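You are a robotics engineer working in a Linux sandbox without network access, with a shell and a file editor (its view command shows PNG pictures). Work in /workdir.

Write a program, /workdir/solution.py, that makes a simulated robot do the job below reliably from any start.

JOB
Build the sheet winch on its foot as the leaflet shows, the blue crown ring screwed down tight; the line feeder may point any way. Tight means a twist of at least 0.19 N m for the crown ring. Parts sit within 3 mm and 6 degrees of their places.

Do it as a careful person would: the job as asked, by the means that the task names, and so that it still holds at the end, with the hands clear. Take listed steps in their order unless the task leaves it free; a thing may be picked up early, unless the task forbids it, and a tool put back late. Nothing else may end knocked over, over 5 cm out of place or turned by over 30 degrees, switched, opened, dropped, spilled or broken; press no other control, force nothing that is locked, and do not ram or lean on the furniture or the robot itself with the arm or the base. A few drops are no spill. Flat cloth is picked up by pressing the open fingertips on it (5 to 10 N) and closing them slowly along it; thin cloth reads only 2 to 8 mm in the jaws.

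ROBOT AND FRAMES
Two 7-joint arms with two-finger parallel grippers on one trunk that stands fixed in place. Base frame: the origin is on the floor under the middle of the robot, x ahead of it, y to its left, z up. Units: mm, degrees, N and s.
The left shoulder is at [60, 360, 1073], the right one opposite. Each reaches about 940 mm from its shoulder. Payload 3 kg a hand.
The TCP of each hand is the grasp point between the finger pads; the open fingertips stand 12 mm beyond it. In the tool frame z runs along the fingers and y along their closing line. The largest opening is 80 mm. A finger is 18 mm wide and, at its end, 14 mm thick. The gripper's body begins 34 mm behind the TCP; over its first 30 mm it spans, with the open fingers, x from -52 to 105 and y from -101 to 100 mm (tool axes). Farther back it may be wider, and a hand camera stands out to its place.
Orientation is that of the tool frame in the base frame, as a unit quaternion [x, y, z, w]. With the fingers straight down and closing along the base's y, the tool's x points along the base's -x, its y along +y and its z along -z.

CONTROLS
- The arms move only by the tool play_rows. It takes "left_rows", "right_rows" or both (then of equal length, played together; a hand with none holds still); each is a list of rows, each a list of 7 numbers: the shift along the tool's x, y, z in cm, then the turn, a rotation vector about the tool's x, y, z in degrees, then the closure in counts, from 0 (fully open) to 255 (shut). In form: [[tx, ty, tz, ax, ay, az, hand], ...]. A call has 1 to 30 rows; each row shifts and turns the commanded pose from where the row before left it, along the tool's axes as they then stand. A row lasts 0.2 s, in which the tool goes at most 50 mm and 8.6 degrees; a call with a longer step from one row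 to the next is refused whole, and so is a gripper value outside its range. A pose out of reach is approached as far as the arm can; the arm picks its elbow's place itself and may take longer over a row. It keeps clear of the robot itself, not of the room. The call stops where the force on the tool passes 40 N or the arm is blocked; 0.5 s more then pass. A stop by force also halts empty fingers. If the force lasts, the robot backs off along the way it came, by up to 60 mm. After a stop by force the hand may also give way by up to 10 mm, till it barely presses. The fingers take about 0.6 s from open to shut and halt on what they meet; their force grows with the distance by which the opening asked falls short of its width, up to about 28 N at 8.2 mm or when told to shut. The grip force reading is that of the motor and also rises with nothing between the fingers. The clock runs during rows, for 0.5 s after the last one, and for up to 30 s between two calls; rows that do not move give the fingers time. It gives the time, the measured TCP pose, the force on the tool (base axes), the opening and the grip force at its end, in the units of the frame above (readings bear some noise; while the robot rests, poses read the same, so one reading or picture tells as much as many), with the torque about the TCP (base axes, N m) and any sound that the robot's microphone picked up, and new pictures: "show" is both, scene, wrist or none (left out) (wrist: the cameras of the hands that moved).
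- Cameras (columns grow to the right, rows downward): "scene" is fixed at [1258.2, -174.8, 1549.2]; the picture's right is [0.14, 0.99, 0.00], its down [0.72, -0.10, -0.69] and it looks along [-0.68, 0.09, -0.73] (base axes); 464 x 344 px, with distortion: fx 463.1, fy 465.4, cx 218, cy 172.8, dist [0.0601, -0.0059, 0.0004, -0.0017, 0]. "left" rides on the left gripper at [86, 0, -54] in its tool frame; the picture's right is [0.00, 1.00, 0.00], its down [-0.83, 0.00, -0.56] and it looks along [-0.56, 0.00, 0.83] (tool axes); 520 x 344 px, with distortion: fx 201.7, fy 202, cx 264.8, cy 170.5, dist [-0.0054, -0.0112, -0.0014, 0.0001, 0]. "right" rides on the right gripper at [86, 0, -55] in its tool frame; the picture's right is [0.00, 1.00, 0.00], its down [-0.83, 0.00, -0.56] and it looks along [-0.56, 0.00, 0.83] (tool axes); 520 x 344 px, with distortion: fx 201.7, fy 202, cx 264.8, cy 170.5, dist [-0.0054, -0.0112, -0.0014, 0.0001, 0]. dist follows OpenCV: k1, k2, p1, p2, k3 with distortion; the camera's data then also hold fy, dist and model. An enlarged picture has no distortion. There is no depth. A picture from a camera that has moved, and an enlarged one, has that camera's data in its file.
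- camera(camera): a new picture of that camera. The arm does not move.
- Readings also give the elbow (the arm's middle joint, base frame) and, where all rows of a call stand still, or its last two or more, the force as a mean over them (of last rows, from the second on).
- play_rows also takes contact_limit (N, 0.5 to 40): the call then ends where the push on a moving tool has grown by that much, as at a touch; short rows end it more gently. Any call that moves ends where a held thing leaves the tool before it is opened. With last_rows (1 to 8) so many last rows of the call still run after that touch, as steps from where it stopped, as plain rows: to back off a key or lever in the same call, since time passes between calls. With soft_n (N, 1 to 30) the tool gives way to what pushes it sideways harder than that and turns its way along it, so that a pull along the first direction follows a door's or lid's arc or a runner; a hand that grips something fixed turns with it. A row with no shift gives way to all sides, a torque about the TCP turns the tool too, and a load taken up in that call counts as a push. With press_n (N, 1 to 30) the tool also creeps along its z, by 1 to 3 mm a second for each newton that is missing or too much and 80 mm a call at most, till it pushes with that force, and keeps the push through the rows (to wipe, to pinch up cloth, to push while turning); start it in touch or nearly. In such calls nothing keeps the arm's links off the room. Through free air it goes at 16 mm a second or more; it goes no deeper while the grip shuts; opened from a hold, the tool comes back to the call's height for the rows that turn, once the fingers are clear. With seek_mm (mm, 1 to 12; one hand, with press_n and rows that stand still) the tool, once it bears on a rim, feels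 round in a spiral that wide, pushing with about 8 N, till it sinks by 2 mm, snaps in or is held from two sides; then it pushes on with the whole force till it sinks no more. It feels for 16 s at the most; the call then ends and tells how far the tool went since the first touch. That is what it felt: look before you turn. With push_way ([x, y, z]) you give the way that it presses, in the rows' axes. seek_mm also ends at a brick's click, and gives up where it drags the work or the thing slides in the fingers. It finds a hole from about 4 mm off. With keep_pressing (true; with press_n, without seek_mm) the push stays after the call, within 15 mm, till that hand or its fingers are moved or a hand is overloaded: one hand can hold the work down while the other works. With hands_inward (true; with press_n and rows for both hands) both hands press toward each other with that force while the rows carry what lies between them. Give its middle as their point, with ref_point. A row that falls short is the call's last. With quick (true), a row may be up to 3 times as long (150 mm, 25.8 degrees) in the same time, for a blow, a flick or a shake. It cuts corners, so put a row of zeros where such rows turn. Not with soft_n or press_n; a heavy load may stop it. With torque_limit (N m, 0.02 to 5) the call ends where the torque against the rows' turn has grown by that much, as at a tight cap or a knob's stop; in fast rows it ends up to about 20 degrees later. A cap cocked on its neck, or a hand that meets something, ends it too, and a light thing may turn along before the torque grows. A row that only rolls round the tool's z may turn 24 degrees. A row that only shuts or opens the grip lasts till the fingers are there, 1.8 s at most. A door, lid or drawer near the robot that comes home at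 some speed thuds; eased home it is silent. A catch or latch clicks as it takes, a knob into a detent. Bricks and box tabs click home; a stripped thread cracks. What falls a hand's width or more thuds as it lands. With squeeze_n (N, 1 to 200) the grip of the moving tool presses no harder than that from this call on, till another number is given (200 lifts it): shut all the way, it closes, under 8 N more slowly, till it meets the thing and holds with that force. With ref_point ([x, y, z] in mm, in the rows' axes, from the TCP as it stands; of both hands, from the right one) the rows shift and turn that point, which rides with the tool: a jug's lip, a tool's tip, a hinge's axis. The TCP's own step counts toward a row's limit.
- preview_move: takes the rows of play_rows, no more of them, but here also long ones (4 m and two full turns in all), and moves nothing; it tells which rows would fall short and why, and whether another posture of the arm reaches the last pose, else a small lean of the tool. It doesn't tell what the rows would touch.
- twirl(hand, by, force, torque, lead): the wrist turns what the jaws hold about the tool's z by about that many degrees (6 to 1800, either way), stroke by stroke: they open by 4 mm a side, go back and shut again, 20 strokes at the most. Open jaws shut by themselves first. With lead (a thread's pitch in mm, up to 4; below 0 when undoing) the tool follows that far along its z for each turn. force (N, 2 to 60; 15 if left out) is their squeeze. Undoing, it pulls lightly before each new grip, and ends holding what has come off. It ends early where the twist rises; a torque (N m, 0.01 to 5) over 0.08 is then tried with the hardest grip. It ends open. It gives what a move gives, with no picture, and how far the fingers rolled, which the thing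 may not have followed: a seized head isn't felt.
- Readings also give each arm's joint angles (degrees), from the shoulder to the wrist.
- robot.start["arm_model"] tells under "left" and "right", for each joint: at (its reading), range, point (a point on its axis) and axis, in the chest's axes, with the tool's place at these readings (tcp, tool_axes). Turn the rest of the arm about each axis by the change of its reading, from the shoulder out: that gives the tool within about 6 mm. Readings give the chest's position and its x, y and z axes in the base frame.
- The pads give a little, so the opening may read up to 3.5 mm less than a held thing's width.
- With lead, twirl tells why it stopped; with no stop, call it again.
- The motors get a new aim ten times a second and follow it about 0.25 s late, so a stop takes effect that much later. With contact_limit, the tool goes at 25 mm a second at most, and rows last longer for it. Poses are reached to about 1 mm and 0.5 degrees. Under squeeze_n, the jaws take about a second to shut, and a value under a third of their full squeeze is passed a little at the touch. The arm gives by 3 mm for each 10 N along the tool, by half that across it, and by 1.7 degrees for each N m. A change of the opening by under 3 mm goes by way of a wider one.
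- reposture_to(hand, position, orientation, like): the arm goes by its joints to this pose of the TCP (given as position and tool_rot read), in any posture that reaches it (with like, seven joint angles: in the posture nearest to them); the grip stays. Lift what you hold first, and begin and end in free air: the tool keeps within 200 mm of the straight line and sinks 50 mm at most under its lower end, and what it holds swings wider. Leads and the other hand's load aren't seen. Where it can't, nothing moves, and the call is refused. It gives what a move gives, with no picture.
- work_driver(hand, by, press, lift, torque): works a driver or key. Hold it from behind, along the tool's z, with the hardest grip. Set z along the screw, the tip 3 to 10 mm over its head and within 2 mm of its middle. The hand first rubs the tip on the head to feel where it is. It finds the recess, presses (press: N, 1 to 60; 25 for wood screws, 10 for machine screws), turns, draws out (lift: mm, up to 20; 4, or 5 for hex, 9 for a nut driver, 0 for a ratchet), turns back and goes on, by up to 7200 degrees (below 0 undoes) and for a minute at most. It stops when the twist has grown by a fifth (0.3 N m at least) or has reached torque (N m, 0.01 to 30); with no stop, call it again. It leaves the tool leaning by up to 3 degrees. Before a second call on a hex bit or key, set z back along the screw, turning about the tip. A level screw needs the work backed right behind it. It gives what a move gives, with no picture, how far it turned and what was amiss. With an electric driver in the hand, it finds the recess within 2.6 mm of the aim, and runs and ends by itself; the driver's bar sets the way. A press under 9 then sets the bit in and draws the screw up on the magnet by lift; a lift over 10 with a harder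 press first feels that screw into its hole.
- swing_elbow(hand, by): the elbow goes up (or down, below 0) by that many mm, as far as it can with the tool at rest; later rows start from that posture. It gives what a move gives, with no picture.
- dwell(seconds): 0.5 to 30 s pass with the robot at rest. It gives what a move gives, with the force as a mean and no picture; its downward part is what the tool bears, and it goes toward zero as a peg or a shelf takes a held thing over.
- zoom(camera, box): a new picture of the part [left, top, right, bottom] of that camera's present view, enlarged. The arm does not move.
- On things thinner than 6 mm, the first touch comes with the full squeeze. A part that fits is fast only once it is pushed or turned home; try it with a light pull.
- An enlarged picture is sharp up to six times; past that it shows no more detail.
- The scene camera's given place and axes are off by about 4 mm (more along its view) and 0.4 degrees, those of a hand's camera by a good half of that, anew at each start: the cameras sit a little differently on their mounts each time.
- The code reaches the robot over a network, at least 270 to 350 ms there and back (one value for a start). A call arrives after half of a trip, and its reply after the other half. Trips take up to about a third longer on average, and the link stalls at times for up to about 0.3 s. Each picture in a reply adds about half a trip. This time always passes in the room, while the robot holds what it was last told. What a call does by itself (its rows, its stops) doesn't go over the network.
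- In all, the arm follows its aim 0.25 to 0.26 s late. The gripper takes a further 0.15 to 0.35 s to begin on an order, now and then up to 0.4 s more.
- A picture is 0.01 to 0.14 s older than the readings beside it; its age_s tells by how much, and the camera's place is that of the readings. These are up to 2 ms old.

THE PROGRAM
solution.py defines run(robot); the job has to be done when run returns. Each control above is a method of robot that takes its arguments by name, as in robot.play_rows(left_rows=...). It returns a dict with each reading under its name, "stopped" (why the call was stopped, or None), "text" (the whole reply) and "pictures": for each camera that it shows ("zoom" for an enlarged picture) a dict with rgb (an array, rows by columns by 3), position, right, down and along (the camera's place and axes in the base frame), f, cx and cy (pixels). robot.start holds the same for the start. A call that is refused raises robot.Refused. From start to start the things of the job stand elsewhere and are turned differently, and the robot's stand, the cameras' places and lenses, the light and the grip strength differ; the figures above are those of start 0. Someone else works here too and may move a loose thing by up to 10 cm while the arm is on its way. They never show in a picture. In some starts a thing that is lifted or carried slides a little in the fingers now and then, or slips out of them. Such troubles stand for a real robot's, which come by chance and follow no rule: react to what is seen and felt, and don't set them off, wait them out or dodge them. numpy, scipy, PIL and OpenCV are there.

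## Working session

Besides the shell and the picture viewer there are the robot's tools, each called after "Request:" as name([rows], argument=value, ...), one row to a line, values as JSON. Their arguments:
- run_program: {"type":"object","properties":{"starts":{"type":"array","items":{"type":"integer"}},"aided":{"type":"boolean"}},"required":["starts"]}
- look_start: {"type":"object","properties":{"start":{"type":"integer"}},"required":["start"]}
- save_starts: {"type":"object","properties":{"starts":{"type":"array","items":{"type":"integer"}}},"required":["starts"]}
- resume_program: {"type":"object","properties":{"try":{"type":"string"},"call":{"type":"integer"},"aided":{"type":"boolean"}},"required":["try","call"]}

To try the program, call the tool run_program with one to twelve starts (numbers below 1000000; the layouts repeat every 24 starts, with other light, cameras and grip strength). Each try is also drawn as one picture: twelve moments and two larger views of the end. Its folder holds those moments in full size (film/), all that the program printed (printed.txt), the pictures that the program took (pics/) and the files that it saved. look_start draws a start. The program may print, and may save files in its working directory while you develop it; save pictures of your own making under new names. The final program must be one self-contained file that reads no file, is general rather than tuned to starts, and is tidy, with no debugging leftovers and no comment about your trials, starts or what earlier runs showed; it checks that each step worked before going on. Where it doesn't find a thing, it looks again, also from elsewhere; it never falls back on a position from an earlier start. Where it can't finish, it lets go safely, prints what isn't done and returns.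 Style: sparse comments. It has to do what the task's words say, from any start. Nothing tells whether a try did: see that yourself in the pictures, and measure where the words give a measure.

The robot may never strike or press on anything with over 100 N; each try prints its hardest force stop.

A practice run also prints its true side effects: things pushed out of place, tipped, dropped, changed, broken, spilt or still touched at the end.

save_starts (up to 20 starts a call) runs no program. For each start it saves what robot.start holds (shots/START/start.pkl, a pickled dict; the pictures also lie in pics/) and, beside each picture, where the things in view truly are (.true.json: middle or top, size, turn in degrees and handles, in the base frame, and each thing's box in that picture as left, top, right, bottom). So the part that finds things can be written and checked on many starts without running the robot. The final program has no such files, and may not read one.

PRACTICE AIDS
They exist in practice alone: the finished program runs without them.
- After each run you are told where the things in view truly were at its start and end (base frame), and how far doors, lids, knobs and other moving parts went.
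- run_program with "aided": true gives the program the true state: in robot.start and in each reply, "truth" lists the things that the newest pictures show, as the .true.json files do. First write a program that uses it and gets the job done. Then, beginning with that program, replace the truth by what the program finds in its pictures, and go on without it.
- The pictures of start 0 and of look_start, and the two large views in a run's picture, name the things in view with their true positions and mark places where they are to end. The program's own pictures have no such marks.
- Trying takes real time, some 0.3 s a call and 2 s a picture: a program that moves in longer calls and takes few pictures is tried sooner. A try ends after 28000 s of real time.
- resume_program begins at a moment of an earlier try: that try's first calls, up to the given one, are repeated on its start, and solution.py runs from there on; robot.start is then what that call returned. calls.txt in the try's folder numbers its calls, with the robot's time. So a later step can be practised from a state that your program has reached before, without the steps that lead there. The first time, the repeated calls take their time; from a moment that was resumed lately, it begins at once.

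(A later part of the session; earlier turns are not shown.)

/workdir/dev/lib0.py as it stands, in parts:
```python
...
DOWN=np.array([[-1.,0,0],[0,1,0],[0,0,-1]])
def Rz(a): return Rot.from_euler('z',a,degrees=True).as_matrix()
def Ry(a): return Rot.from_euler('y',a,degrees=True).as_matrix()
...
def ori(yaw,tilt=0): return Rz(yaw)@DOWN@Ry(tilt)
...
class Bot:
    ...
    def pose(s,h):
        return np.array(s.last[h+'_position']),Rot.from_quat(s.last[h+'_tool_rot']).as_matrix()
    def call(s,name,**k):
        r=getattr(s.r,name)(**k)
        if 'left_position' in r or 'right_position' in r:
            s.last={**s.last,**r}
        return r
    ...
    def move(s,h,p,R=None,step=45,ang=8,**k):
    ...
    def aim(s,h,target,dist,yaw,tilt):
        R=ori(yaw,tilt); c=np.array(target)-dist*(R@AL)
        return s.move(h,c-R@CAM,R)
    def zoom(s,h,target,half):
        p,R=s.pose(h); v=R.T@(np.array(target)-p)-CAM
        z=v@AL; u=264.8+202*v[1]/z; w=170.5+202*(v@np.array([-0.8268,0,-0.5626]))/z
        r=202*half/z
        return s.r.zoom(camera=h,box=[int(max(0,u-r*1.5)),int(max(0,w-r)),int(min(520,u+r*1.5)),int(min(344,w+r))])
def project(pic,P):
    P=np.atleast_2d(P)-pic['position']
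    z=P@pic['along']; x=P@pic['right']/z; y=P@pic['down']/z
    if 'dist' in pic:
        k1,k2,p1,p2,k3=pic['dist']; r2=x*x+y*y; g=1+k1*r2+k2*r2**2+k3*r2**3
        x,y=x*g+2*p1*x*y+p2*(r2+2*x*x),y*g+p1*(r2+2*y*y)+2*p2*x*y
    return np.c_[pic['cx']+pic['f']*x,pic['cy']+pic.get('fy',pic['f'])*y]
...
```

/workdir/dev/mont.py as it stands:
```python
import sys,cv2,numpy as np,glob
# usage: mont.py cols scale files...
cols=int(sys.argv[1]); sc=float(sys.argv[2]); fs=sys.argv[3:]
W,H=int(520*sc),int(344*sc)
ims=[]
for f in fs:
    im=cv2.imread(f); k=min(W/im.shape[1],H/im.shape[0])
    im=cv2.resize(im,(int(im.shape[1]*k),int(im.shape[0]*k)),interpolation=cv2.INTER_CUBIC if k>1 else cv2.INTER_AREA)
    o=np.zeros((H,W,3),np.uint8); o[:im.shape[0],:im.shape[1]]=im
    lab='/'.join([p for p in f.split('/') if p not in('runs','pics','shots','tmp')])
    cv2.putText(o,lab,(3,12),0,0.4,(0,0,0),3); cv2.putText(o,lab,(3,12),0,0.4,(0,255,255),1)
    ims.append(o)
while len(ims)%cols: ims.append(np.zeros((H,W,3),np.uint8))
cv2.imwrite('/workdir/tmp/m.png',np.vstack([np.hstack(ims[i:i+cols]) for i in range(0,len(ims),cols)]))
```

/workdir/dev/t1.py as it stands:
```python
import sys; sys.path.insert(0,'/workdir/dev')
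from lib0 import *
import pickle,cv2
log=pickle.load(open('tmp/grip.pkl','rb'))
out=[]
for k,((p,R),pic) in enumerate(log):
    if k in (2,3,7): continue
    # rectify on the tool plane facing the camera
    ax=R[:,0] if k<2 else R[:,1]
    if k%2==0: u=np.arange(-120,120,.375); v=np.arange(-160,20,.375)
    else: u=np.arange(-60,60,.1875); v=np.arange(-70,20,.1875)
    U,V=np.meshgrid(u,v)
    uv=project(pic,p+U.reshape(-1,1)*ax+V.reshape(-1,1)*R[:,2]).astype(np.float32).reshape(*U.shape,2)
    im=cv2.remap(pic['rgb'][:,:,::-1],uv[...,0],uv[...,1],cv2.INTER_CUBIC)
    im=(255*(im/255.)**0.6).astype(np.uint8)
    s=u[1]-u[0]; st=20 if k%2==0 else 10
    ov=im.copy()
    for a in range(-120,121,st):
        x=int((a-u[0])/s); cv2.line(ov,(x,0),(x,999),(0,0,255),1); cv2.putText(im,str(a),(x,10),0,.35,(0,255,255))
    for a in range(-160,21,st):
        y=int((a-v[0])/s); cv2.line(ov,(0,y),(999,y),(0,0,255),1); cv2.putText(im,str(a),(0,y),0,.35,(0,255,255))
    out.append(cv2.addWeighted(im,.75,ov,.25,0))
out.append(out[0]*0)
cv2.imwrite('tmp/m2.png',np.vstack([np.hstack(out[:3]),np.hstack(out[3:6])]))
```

```bash
cd /workdir; python3 dev/t1.py; cat runs/006_start4/printed.txt | cut -c1-900
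```

```text
right move [ 520. -150. 1150.] err [-1.4 -1.6 -1.2] [-0.11 -0.11  0.  ] [12.5, -10.5, 11.2, 118.6, 1.9, 71.5, 22.9]
left move [ 520.  300. 1200.] err [0.4 0.  0. ] [ 0.   0.  -0.4] [12.0, -17.6, -3.9, 118.6, -1.2, 79.0, -81.9]
left move [ 520.   236.3 1238.6] err [ 0.  -0.1  1.3] [0.08 0.04 0.25] [17.9, -18.8, -19.5, 123.7, 50.8, 80.1, -102.4]
right move [ 520. -150. 1150.] err [0.5 1.  0.1] [0. 0. 0.] [12.5, -10.0, 11.3, 117.9, 2.0, 71.9, 23.0]
80.2
right move [ 520. -150. 1150.] err [0.4 0.6 1.2] [-0.08  0.24  0.16] [18.6, -9.7, 5.6, 117.6, 1.0, 72.2, -66.3]
80.2
right move [ 520. -150. 1150.] err [-0.5 -0.3  0.2] [ 0.24 -0.24 -0.16] [18.6, -10.2, 5.5, 118.5, 1.2, 71.4, -66.2]
11.0
right move [ 520. -150. 1150.] err [-0.1 -0.7 -0.3] [-0.41  0.24 -0.16] [5.1, -10.2, 18.1, 117.7, 3.0, 72.4, 112.3]
11.0
right move [ 520. -150. 1150.] err [-1.2  0.1 -0.7] [0.11 0.23 0.11] [11.8, -10.2, 11.9, 118.2, 2.3, 71.9, 22.6]
right move [ 520. -150. 1150.] err [ 0.7 -0.1  0.6] [ 0.   -0.34  0.  ] [11.7, -10.2, 11.9, 118.2, 2.0, 71.5, 22.9]
right move [ 520. -150. 1150.] err [ 0.7 -0.3  0.4] [ 0.   -0.34 -0.11] [11.7, -10.2, 11.9, 118.2, 2.1, 71.5, 22.9]
right move [ 520. -150. 1150.] err [0.3 0.6 0.4] [ 0.11  0.46 -0.11] [11.8, -9.8, 11.9, 117.6, 2.4, 72.3, 22.8]
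right move [ 520. -150. 1150.] err [-0.7 -0.3 -0.7] [-0.34  0.11 -0.11] [11.8, -10.1, 12.0, 118.1, 1.9, 72.0, 23.1]
still [519.3, -150.2, 1149.3] [0.001, 1.0, -0.003, -0.001]
still [519.3, -150.2, 1149.3] [0.001, 1.0, -0.003, -0.001]
still [519.3, -150.2, 1149.3] [0.001, 1.0, -0.003, -0.001]
x.3 [519.3, -150.2, 1149.3] [0.001, 1.0, -0.003, -0.001]
x.3 [518.4, -150.6, 1149.5] [0.001, 1.0, -0.003, -0.001]
x.3 [518.1, -149.6, 1149.1] [0.001, 1.0, -0.003, -0.001]
x.3 [517.2, -150.3, 1149.4] [0.001, 1.0, -0.003, -0.001]
x.3 [517.2, -150.3, 1149.3] [0.001, 1.0, -0.003, -0.001]
x.3 [517.2, -150.3, 1149.4] [0.001, 1.0, -0.003, -0.001]
y.5 [516.7, -149.5, 1149.3] [0.001, 1.0, -0.003, -0.001]
y.5 [516.7, -149.5, 1149.4] [0.001, 1.0, -0.003, -0.001]
y.5 [516.7, -149.5, 1149.4] [0.001, 1.0, -0.003, -0.001]
y.5 [517.4, -148.8, 1149.3] [0.001, 1.0, -0.003, -0.001]
y.5 [516.7, -148.2, 1149.2] [0.001, 1.0, -0.003, -0.001]
y.5 [517.0, -146.8, 1149.3] [0.001, 1.0, -0.003, -0.001]
{'stopped': None, 'text': 'right hand would fall short: row 3, 4, 5 (row 3: the arm is stretched; short by 39.0 mm and 0.0 degrees; no clear posture reaches the last pose from here)', 'right hand would fall short': 'row 3, 4, 5 (row 3: the arm is stretched; short by 39.0 mm and 0.0 degrees; no clear posture reaches the last pose from here)', 'pictures': {}}
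```

View /workdir/tmp/m2.png

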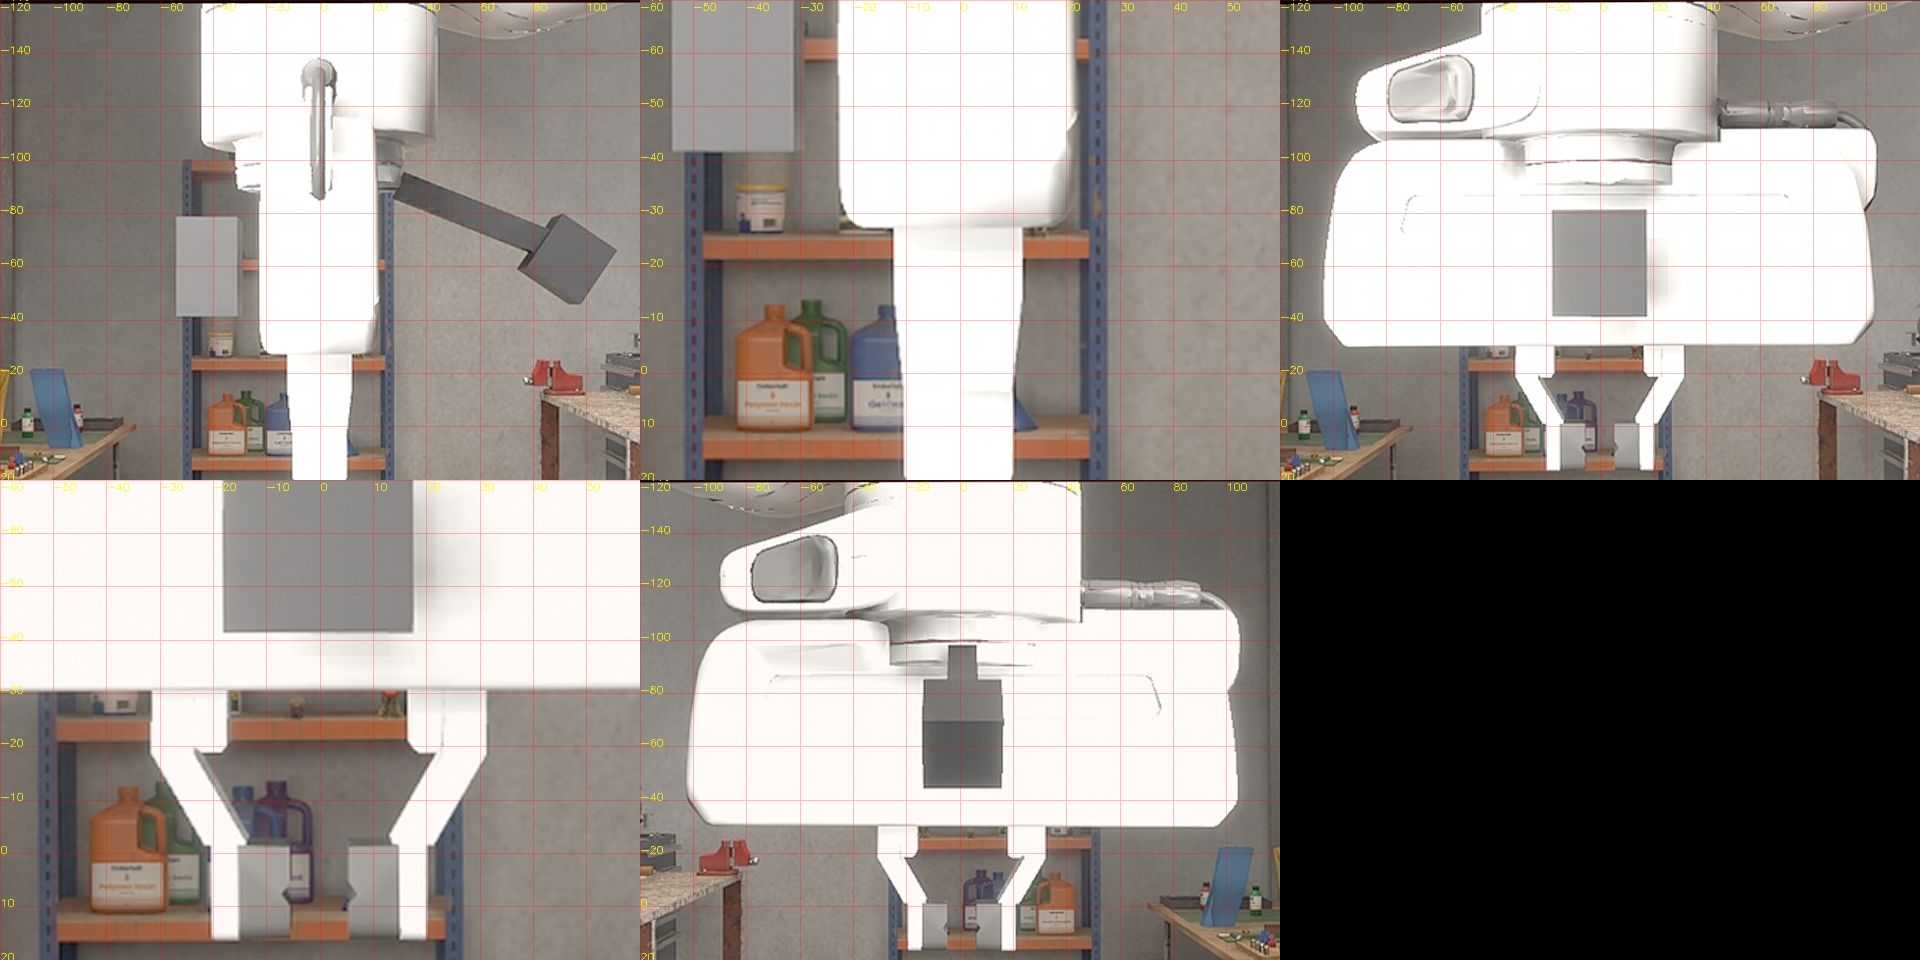

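```bash
cd /workdir
cat > solution.py <<'EOF'
import sys; sys.path.insert(0,'/workdir/dev')
from lib0 import *
import pickle
def run(robot):
    b=Bot(robot)
    b.move('left',[400,400,1250])
    F=np.array([610,50,800.])
    log=[]
    for yaw,tilt,d in ((0,20,300),(0,-5,300),(60,15,300),(120,0,300),(120,20,300),(180,0,300),(180,30,300),(-60,10,300),(90,-15,350)):
        b.aim('right',F,d,yaw,tilt)
        b.call('play_rows',right_rows=[[0,0,0,0,0,0,0]]*2)
        for P,h in ((F-[0,0,45],70),(F+[0,0,60],30)):
            r=b.zoom('right',P,h)
            log.append((b.pose('right'),r['pictures']['zoom']))
    pickle.dump(log,open('/workdir/tmp/foot.pkl','wb'))
EOF
```

```text
(no output)
```

Request:
run_program(starts=[4])

```text
start 4: the program ran to its end; ended at 43 s after 37 calls; force stops 0; side effects: none; picture: runs/007_start4/film.png
truly, at the start (base frame, mm): gear pin middle [408.0, 48.0, 738.0], turned 178.0 degrees; winch gear middle [329.0, 90.0, 732.0], turned -40.0 degrees; roller cage middle [427.0, -29.0, 736.0], turned -172.0 degrees; gear pin middle [481.0, -12.0, 738.0], turned 117.0 degrees; winch gear middle [436.0, -125.0, 732.0], turned -100.0 degrees; roller cage middle [457.0, 174.0, 736.0], turned 97.0 degrees; thrust ring middle [543.0, 208.0, 729.0], turned 177.0 degrees; bearing spacer middle [467.0, 51.0, 730.0], turned 119.0 degrees; winch drum middle [812.0, 133.0, 765.0], turned -19.0 degrees; tailing jaw middle [791.0, -123.0, 739.0], turned 4.0 degrees; line feeder middle [643.0, 215.0, 730.0], turned -89.0 degrees; drive shaft middle [614.0, -109.0, 799.0], turned 0.0 degrees; crown ring middle [828.0, -22.0, 734.0], turned 11.0 degrees; leaflet middle [676.0, 367.0, 858.0], turned -2.0 degrees;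 winch parts block middle [604.0, -109.0, 748.0], turned 0.0 degrees
truly, at the end (base frame, mm): gear pin middle [408.0, 48.0, 738.0], turned 178.0 degrees; winch gear middle [329.0, 90.0, 732.0], turned -40.0 degrees; roller cage middle [427.0, -29.0, 736.0], turned -172.0 degrees; gear pin middle [481.0, -12.0, 738.0], turned 117.0 degrees; winch gear middle [436.0, -125.0, 732.0], turned -100.0 degrees; roller cage middle [457.0, 174.0, 736.0], turned 97.0 degrees; thrust ring middle [543.0, 208.0, 729.0], turned 177.0 degrees; bearing spacer middle [467.0, 51.0, 730.0], turned 119.0 degrees; winch drum middle [812.0, 133.0, 765.0], turned -19.0 degrees; tailing jaw middle [791.0, -123.0, 739.0], turned 4.0 degrees; line feeder middle [643.0, 215.0, 730.0], turned -89.0 degrees; drive shaft middle [614.0, -109.0, 799.0], turned 0.0 degrees; crown ring middle [828.0, -22.0, 734.0], turned 11.0 degrees; winch parts block middle [604.0, -109.0, 748.0], turned 0.0 degrees; leaflet middle [676.0, 367.0, 858.0], turned -2.0 degrees
left move [ 400.  400. 1250.] err [ 0.7 -1.   1.4] [-0.23 -0.23  0.  ] [0.1, -38.1, -4.5, 127.5, -2.6, 90.3, -3.5]
right move [ 598.2   50.  1009.7] err [ 1.5 -1.2 -1.9] [-0.29  0.04 -0.3 ] [24.4, 39.0, 14.1, 70.1, 2.9, 88.1, 36.6]
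right move [510.7  50.  985.1] err [-0.7  1.9  1.7] [ 0.21 -0.16  0.35] [30.6, 14.2, 13.2, 114.4, -8.8, 48.1, 48.7]
right move [ 595.    24.  1007.9] err [-0.7 -1.9  0. ] [-0.13  0.04 -0.09] [24.1, 32.5, 17.4, 80.9, -14.5, 82.7, -16.1]
right move [651.4 -21.7 993. ] err [-0.6  0.7 -0.1] [-0.2   0.11  0.41] [7.7, 30.0, 27.0, 91.5, -14.9, 62.3, -81.8]
right move [ 615.9   39.8 1009.7] err [ 1.4 -0.6  0.4] [ 0.3  -0.4  -0.12] [23.3, 31.1, 22.0, 86.0, -32.4, 72.2, -64.8]
right move [692.8  50.  993. ] err [-1.7  0.7 -0.4] [0.   0.23 0.11] [12.1, 47.8, 34.2, 65.3, -25.5, 74.1, -136.0]
right move [ 585.2   50.  1008.6] err [1.3 0.7 1.2] [-0.06  0.34  0.22] [12.4, 18.3, 29.5, 112.4, -48.4, 37.1, -105.6]
right move [ 586.    91.6 1004.5] err [-0.1 -6.2  0. ] [  2.93  -1.89 -16.36] [-16.8, 92.2, 106.1, 91.9, -88.3, 94.3, -208.7]
right move [ 610.  -117.8  997.7] err [-24.6 204.    6.9] [  -0.51   39.15 -161.44] [-16.8, 92.1, 106.1, 91.9, -88.2, 94.3, -208.7]
```

```bash
cd /workdir; python3 dev/mont.py 4 0.93 $(ls runs/007_start4/pics/*zoom.png | head -18 | sed -n '1,4p;7,8p;11,12p;15,18p')
```

```text
(no output)
```

View /workdir/tmp/m.png

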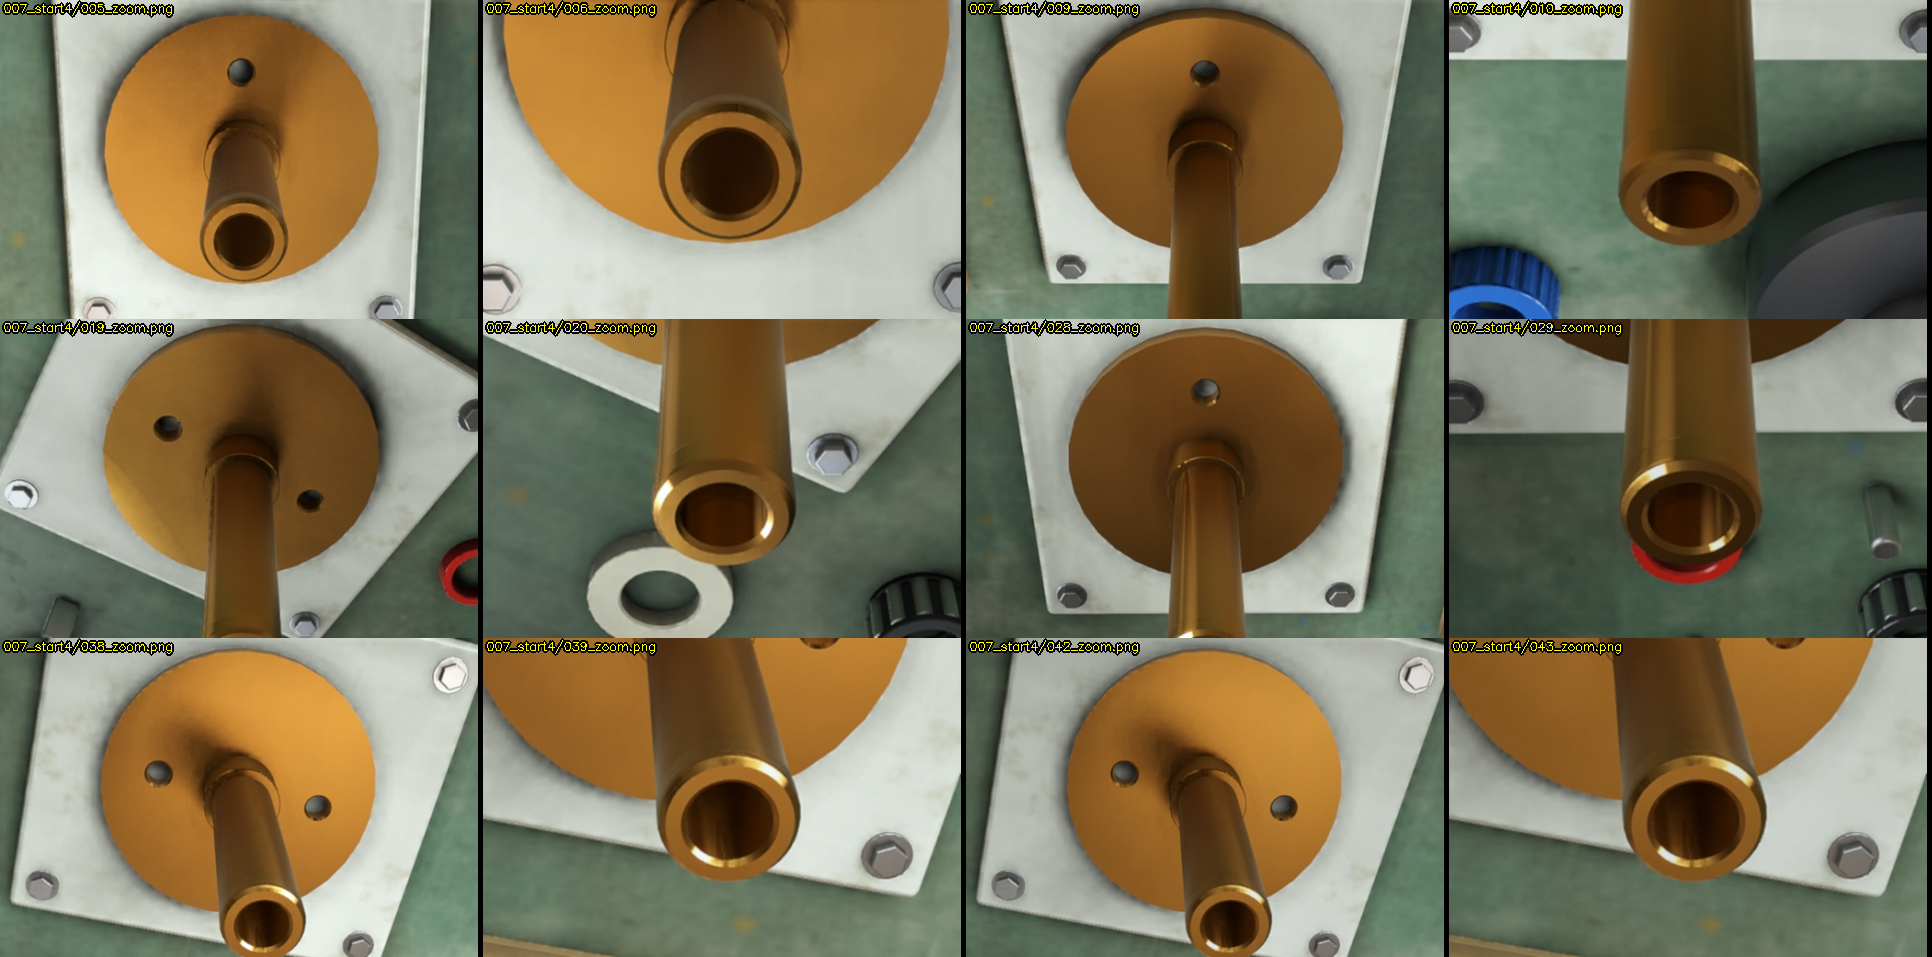

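```bash
cd /workdir; cat > dev/t2.py <<'EOF'
import sys; sys.path.insert(0,'/workdir/dev')
from lib0 import *
import pickle,cv2
from scipy.optimize import least_squares
from scipy.ndimage import map_coordinates, gaussian_filter1d
log=pickle.load(open('tmp/foot.pkl','rb'))[:16]
def corr(pic,m):
    A=np.c_[pic['right'],pic['down'],pic['along']]
    u,_,vt=np.linalg.svd(A); A=u@vt
    B=A@Rot.from_rotvec(np.radians(m[3:6])).as_matrix()
    return dict(pic,position=pic['position']+A@m[:3],right=B[:,0],down=B[:,1],along=B[:,2],f=pic['f']*(1+m[6]/100))
names='x y zf rf yaw pitch rh zt rt ri'.split()
p=np.array([610,50,745,58,0,34,5.7,865,10.5,8.]+[0]*7)
th=np.linspace(0,2*np.pi,72,endpoint=False)
def circles(p,k,cam):
    x,y,zf,rf,yaw,pitch,rh,zt,rt,ri=p[:10]
    az=np.arctan2(cam[1]-y,cam[0]-x)
    if k%2==0:
        a=az+np.pi+np.r_[np.linspace(-1.6,-.5,20),np.linspace(.5,1.6,20)]
        out=[((x,y,zf),rf,a)]
        for s in(-1,1):
            c=np.array([x+s*pitch*np.cos(np.radians(yaw)),y+s*pitch*np.sin(np.radians(yaw)),zf])
            if (c[0]-x)*np.cos(az)+(c[1]-y)*np.sin(az)>-25: out.append((c,rh,th[::3]))
        return out
    return [((x,y,zt),rt,th[::2]),((x,y,zt),ri,th[::2])]
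def pts(p,k,pic,da=0):
    pc=corr(pic,p[10:])
    return project(pc,np.vstack([np.array(c)+r*np.c_[np.cos(a+da),np.sin(a+da),0*a] for c,r,a in circles(p,k,pic['position'])]))
# coarse: triangulate post top from dark bore
def run(p,ws):
  for w in ws:
    obs=[]
    for k,(_,pic) in enumerate(log):
        uv=pts(p,k,pic); t=pts(p,k,pic,.01)-uv; t/=np.linalg.norm(t,axis=1)[:,None]; n=np.c_[t[:,1],-t[:,0]]
        s=np.arange(-w*(1+k%2*1.5),w*(1+k%2*1.5)+.1,.5)
        q=uv[:,None]+s[None,:,None]*n[:,None]
        pr=np.stack([map_coordinates(np.sqrt(pic['rgb'][...,c].astype(float)),[q[...,1],q[...,0]],order=1,mode='nearest') for c in range(3)],-1)
        g=np.linalg.norm(gaussian_filter1d(pr,2,axis=1,order=1,mode='nearest'),axis=2)
        i=g.argmax(1); ok=(i>0)&(i<len(s)-1)&(g.max(1)>.08)
        obs.append((uv+s[i][:,None]*n,n,ok))
    def res(p): return np.concatenate([(((pts(p,k,pic)-o)*n).sum(1))[ok] for k,((_,pic),(o,n,ok)) in enumerate(zip(log,obs))]+[p[10:13]/3,p[13:16]/.3,[p[16]/.01]])
    r=least_squares(res,p,loss='cauchy',f_scale=max(.7,w/8)); p=r.x
    print(w,dict(zip(names,np.round(p,2).tolist())),np.round(p[10:],2),np.median(np.abs(r.fun)))
  return p
p=run(p,[20,15,10,6,4,3,3])
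out=[]
for k,(_,pic) in enumerate(log[:12]):
    im=pic['rgb'][:,:,::-1].copy()
    for u in pts(p,k,pic): cv2.circle(im,(int(u[0]+.5),int(u[1]+.5)),1,(255,255,0),-1)
    out.append(cv2.resize(im,(468,310)))
cv2.imwrite('tmp/m.png',np.vstack([np.hstack(out[i:i+4]) for i in (0,4,8)]))
EOF
python3 dev/t2.py
```

```text
Traceback (most recent call last):
  File "/workdir/dev/t2.py", line 45, in <module>
    p=run(p,[20,15,10,6,4,3,3])
  File "/workdir/dev/t2.py", line 42, in run
    r=least_squares(res,p,loss='cauchy',f_scale=max(.7,w/8)); p=r.x
  File "/workdir/dev/t2.py", line 41, in res
    def res(p): return np.concatenate([(((pts(p,k,pic)-o)*n).sum(1))[ok] for k,((_,pic),(o,n,ok)) in enumerate(zip(log,obs))]+[p[10:13]/3,p[13:16]/.3,[p[16]/.01]])
                                          ~~~~~~~~~~~~^~
ValueError: operands could not be broadcast together with shapes (64,2) (88,2) 
```

View /workdir/tmp/m.png

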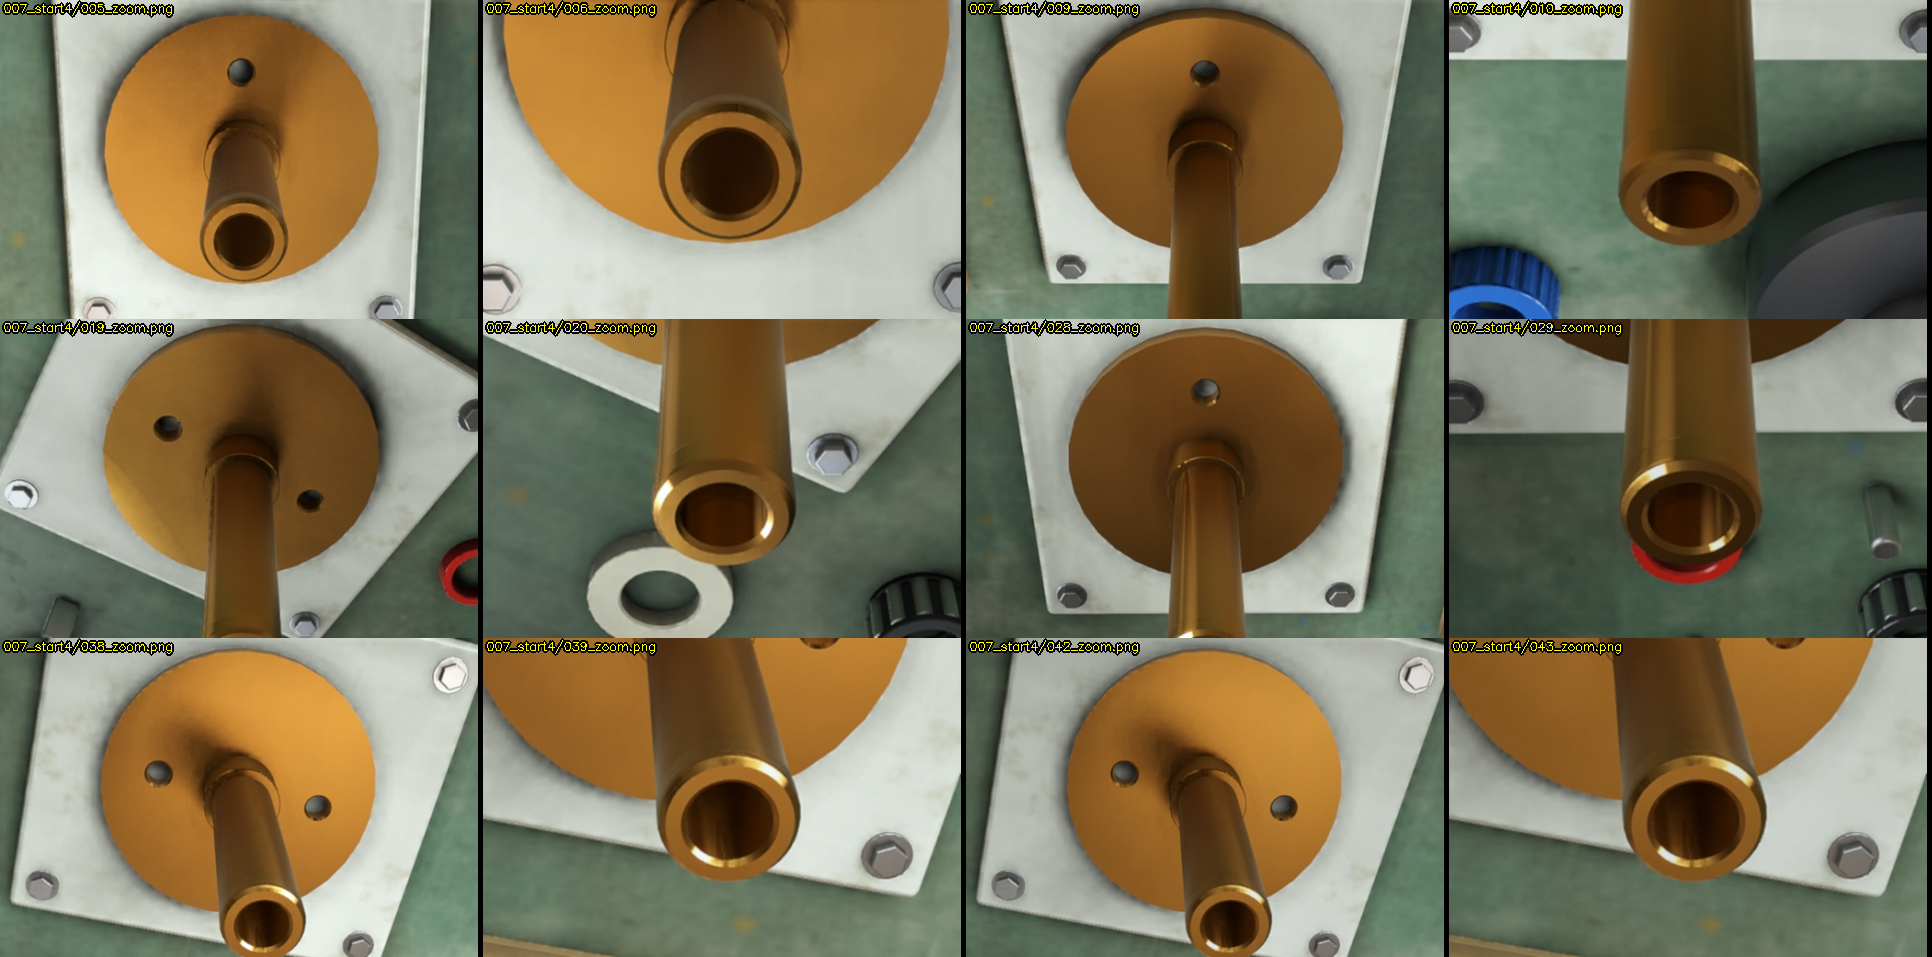

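```bash
cd /workdir; sed -i 's/if (c\[0\]-x)\*np.cos(az)+(c\[1\]-y)\*np.sin(az)>-25:/if s*np.cos(np.arctan2(cam[1]-50,cam[0]-610))>-.7:/' dev/t2.py; python3 dev/t2.py
```

```text
20 {'x': 609.3, 'y': 49.61, 'zf': 738.8, 'rf': 70.7, 'yaw': -0.45, 'pitch': 42.15, 'rh': 6.27, 'zt': 879.28, 'rt': 9.14, 'ri': 9.12} [  1.3    2.83   0.54   0.13  -0.19   0.65 -11.28] 1.32577758017697
15 {'x': 609.31, 'y': 49.54, 'zf': 740.94, 'rf': 68.85, 'yaw': -0.1, 'pitch': 41.02, 'rh': 6.73, 'zt': 876.52, 'rt': 8.84, 'ri': 8.83} [  0.96   2.41  14.25   0.06  -0.11   0.31 -12.87] 0.9917764160931976
10 {'x': 609.31, 'y': 49.51, 'zf': 741.33, 'rf': 68.44, 'yaw': -0.12, 'pitch': 40.83, 'rh': 6.78, 'zt': 876.47, 'rt': 8.74, 'ri': 8.74} [  0.93   2.68  12.15   0.11  -0.11   0.3  -11.97] 0.8622368695380151
6 {'x': 609.32, 'y': 49.43, 'zf': 741.93, 'rf': 68.07, 'yaw': 0.06, 'pitch': 40.65, 'rh': 6.8, 'zt': 876.31, 'rt': 8.58, 'ri': 8.59} [  0.48   3.03  14.42   0.16  -0.02   0.15 -12.24] 0.716976292837333
4 {'x': 609.3, 'y': 49.42, 'zf': 741.87, 'rf': 68.21, 'yaw': 0.06, 'pitch': 40.73, 'rh': 6.83, 'zt': 876.57, 'rt': 8.58, 'ri': 8.58} [ 2.900e-01  3.150e+00  1.420e+01  1.800e-01  1.000e-02  1.300e-01
 -1.235e+01] 0.6247952313777538
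3 {'x': 609.31, 'y': 49.42, 'zf': 741.87, 'rf': 68.35, 'yaw': 0.05, 'pitch': 40.8, 'rh': 6.85, 'zt': 876.3, 'rt': 8.55, 'ri': 8.55} [  0.33   3.01  18.11   0.15   0.     0.12 -13.53] 0.5714879243099548
3 {'x': 609.31, 'y': 49.42, 'zf': 742.08, 'rf': 68.06, 'yaw': 0.04, 'pitch': 40.62, 'rh': 6.82, 'zt': 876.17, 'rt': 8.54, 'ri': 8.54} [  0.33   3.02  17.13   0.16   0.     0.13 -12.97] 0.5253883081004478
```

```bash
cd /workdir; sed -i "s/,f=pic\['f'\]\*(1+m\[6\]\/100)//; s/p=np.array(\[610,50,745,58,0,34,5.7,865,10.5,8.\]+\[0\]\*7)/p=np.array([609.3,49.5,743,62,0,37,6,876,11,8.]+[0]*7)/; s/run(p,\[20,15,10,6,4,3,3\])/run(p,[15,10,6,4,3,3])/" dev/t2.py; python3 dev/t2.py
```

```text
15 {'x': 609.18, 'y': 49.45, 'zf': 747.57, 'rf': 59.92, 'yaw': 0.74, 'pitch': 35.85, 'rh': 5.87, 'zt': 870.27, 'rt': 10.01, 'ri': 10.05} [-2.59 -2.57  8.21 -0.68  0.55 -0.58  0.  ] 1.1615069620675063
10 {'x': 609.21, 'y': 49.42, 'zf': 746.02, 'rf': 61.74, 'yaw': 0.33, 'pitch': 36.97, 'rh': 6.15, 'zt': 872.47, 'rt': 10.38, 'ri': 10.36} [-2.56 -2.48 -0.9  -0.65  0.5  -0.19  0.  ] 1.0751466418850493
6 {'x': 609.17, 'y': 49.39, 'zf': 746.67, 'rf': 61.26, 'yaw': 0.4, 'pitch': 36.7, 'rh': 6.18, 'zt': 872.05, 'rt': 10.28, 'ri': 10.3} [-2.85 -2.42  1.14 -0.65  0.56 -0.27  0.  ] 0.842028752514173
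4 {'x': 609.14, 'y': 49.37, 'zf': 746.41, 'rf': 61.58, 'yaw': 0.35, 'pitch': 36.89, 'rh': 6.21, 'zt': 872.3, 'rt': 10.42, 'ri': 10.41} [-2.88 -2.75 -0.36 -0.7   0.56 -0.19  0.  ] 0.773048656157302
3 {'x': 609.13, 'y': 49.38, 'zf': 746.55, 'rf': 61.51, 'yaw': 0.31, 'pitch': 36.87, 'rh': 6.21, 'zt': 872.26, 'rt': 10.43, 'ri': 10.42} [-2.92 -2.82 -0.2  -0.72  0.56 -0.19  0.  ] 0.5944623128965254
3 {'x': 609.14, 'y': 49.39, 'zf': 745.77, 'rf': 62.35, 'yaw': 0.27, 'pitch': 37.36, 'rh': 6.29, 'zt': 872.85, 'rt': 10.64, 'ri': 10.65} [-2.45 -3.72 -4.11 -0.85  0.48 -0.14  0.  ] 0.5975551695418809
```

View /workdir/tmp/m.png

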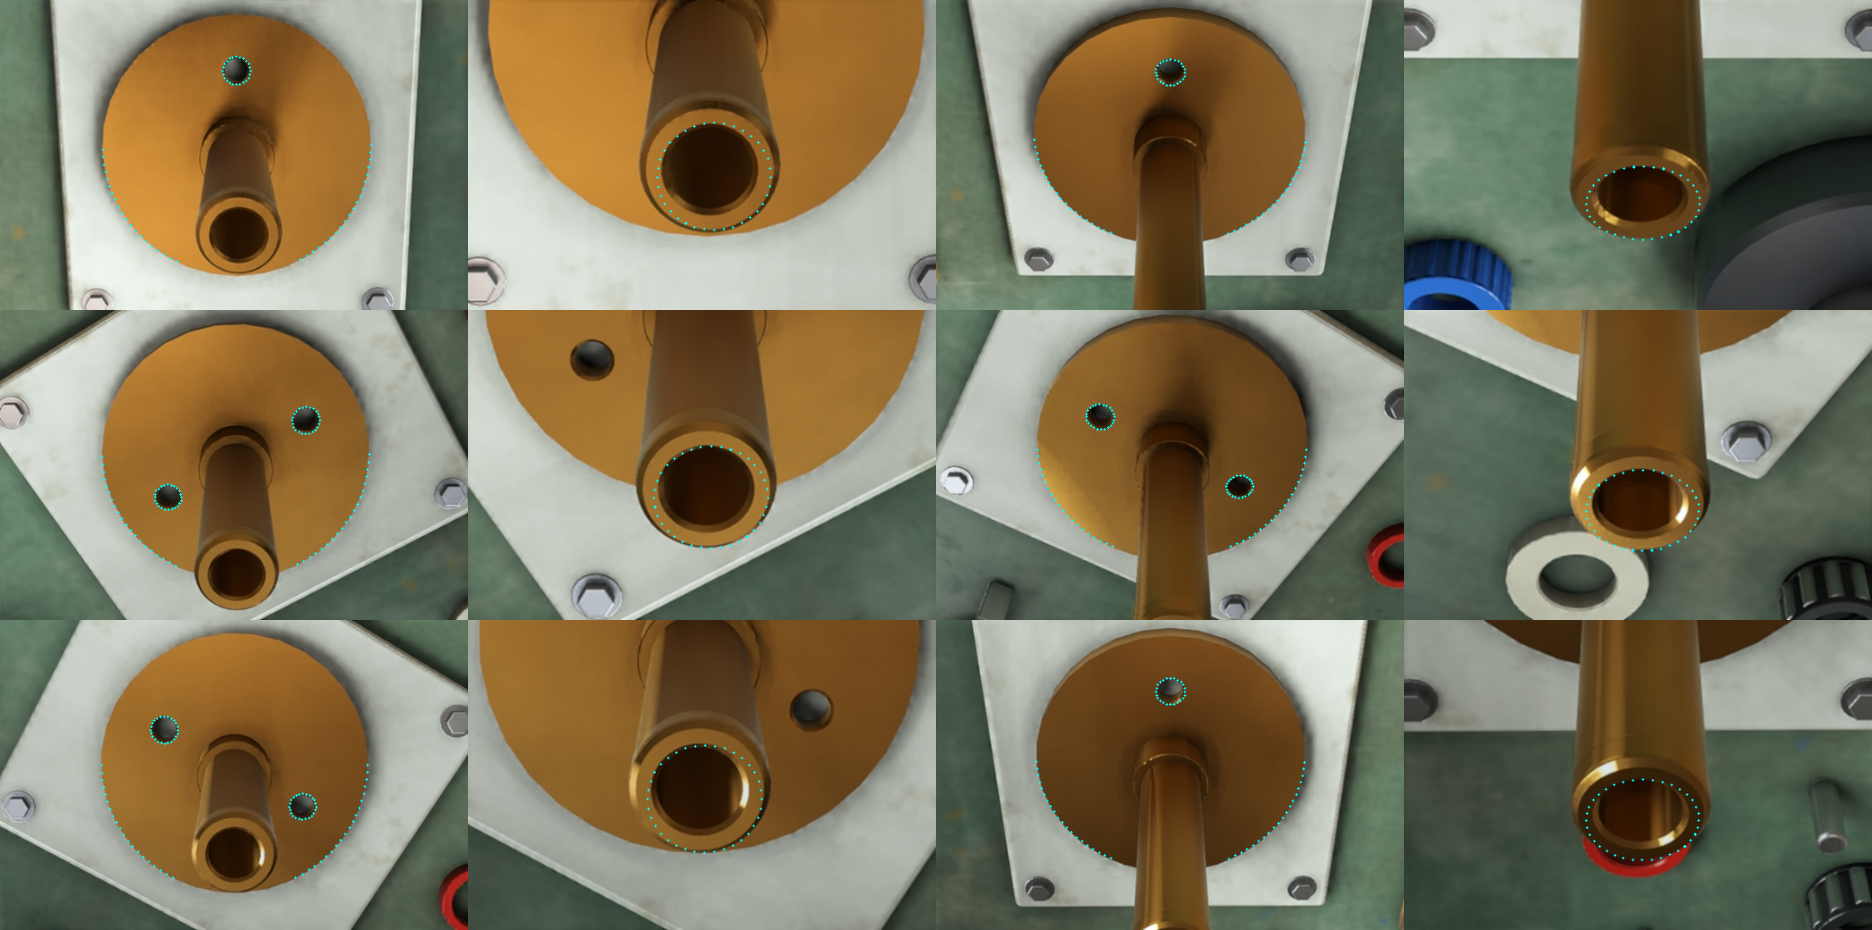

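```bash
cd /workdir; cat > dev/lib1.py <<'EOF'
from lib0 import *
class Arm:
    def __init__(s,robot,h):
        s.r=robot; s.h=h; s.grip=0; s.take(robot.start); s.sync(); s.yaw=0; s.tilt=0
    def take(s,r):
        s.last=r; s.p=np.array(r[s.h+'_position']); s.R=Rot.from_quat(r[s.h+'_tool_rot']).as_matrix()
        s.F=np.array(r[s.h+'_wrist_force']); s.open=r[s.h+'_opening']
        for k in r:
            if 'sound' in k or 'heard' in k: print('   SOUND',k,r[k])
    def sync(s): s.cp,s.cR=s.p.copy(),s.R.copy()
    def play(s,poses,**k):
        rows=[]
        for p,R in poses:
            rows.append([*map(float,s.cR.T@(p-s.cp)/10),*map(float,Rot.from_matrix(s.cR.T@R).as_rotvec(degrees=True)),s.grip]); s.cp,s.cR=p,R
        while rows:
            r=s.r.play_rows(**{s.h+'_rows':rows[:30]},**k); rows=rows[30:]; s.take(r)
            if r['stopped']: print('   stopped:',r['stopped']); s.sync(); break
        return r
    def move(s,p,yaw=None,tilt=None,step=40,**k):
        p=np.array(p,float); yaw=s.yaw if yaw is None else yaw; tilt=s.tilt if tilt is None else tilt
        n=int(max(1,np.ceil(np.linalg.norm(p-s.cp)/step),np.ceil(np.hypot(yaw-s.yaw,tilt-s.tilt)/7)))
        ps=[(s.cp+(p-s.cp)*t,ori(s.yaw+(yaw-s.yaw)*t,s.tilt+(tilt-s.tilt)*t)) for t in np.arange(1,n+1)/n]
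        s.yaw,s.tilt=yaw,tilt
        return s.play(ps,**k)
    def settle(s,tol=.5):
        p,R=s.cp,s.cR; log=[]
        for i in range(6):
            e=np.linalg.norm((p-s.p)[:2]); log.append(round(e,1))
            if e<tol: break
            s.cp=p+(s.p-p)*.6; s.cR=Rot.from_rotvec(Rot.from_matrix(s.R@R.T).as_rotvec()*.4).as_matrix()@R
            s.play([(p,R)])
        print('   settle',log)
    def jaws(s,w,**k):
        s.grip=int(np.clip(round(255*(1-w/80)),0,255)); return s.play([(s.cp,s.cR)]*4,**k)
    def zoom(s,P,half):
        b=Bot(s.r); b.last=s.last; return b.zoom(s.h,P,half)
    def say(s,t): print(t,'p',s.p,'F',s.F,'open',s.open,'grip',s.last[s.h+'_grasp_force'],'t',s.last['time'])
EOF
cat > solution.py <<'EOF'
import sys; sys.path.insert(0,'/workdir/dev')
from lib1 import *
def run(robot):
    L,R=Arm(robot,'left'),Arm(robot,'right')
    park={'left':[330,430,1200],'right':[330,-430,1200]}
    F=np.array([609.3,49.5,0])
    def job(a,name,xy,zg,w,yaw,tilt,goal,z0,z1,gyaw,fwd=0,carry=930):
        print('=====',name)
        def tcp(P,yaw): return np.array(P,float)-ori(yaw,tilt)@[0,0,6]+Rz(yaw)@[fwd,0,0]
        a.grip=int(255*(1-min(80,w+16)/80))
        a.move([a.cp[0],a.cp[1],max(a.cp[2],960)])
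        g=tcp([*xy,zg],yaw)
        a.move([g[0],g[1],960],yaw,tilt); a.move(g+[0,0,30]); a.settle(); a.move(g,step=15,contact_limit=8); a.say('at')
        a.jaws(0); a.say('shut')
        a.move([g[0],g[1],carry],step=30)
        t=tcp([goal[0],goal[1],z0],gyaw)
        a.move([t[0],t[1],carry],gyaw); a.move(t); a.settle(); a.say('hover')
        a.zoom(a.p+a.R@[0,0,12],38)
        r=a.move(t+[0,0,z1-z0],step=4,contact_limit=8); a.say('down')
        a.zoom(a.p+a.R@[0,0,12],38)
        r=a.jaws(min(80,w+8)); a.say('open')
        a.move([a.cp[0],a.cp[1],960],step=25)
        r=a.zoom([goal[0],goal[1],790],70)
        print([(t['centre'],t['tilt']) for t in r['truth'] if t['name']==name])
    L.move(park['left'])
    h1=F+[-37,0,0]; h2=F+[37,0,0]
    job(R,'gear pin',(408,48),748,10,140,20,h1,775,756,142,fwd=2)
    job(R,'gear pin',(481,-12),748,10,40,20,h2,775,756,38,fwd=2)
    job(R,'winch gear',(436,-125),735,38,140,20,h1,777,757,145,fwd=3)
    job(R,'winch gear',(329,90),735,38,40,20,h2,777,757,35,fwd=3)
    R.move(park['right'],0,0)
    job(L,'thrust ring',(543,208),734,50,90,10,F,884,840,90)
    job(L,'roller cage',(457,174),742,40,90,10,F,892,840,90)
    job(L,'bearing spacer',(467,51),734,37,90,10,F,884,840,90)
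    job(L,'roller cage',(427,-29),742,40,90,10,F,892,840,90)
    job(L,'winch drum',(812,133),800,56,160,15,F,950,835,160,carry=980)
    L.move(park['left'],0,0)
    job(R,'tailing jaw',(791,-123),749,44,180,15,F,899,840,180)
EOF
```

```text
(no output)
```

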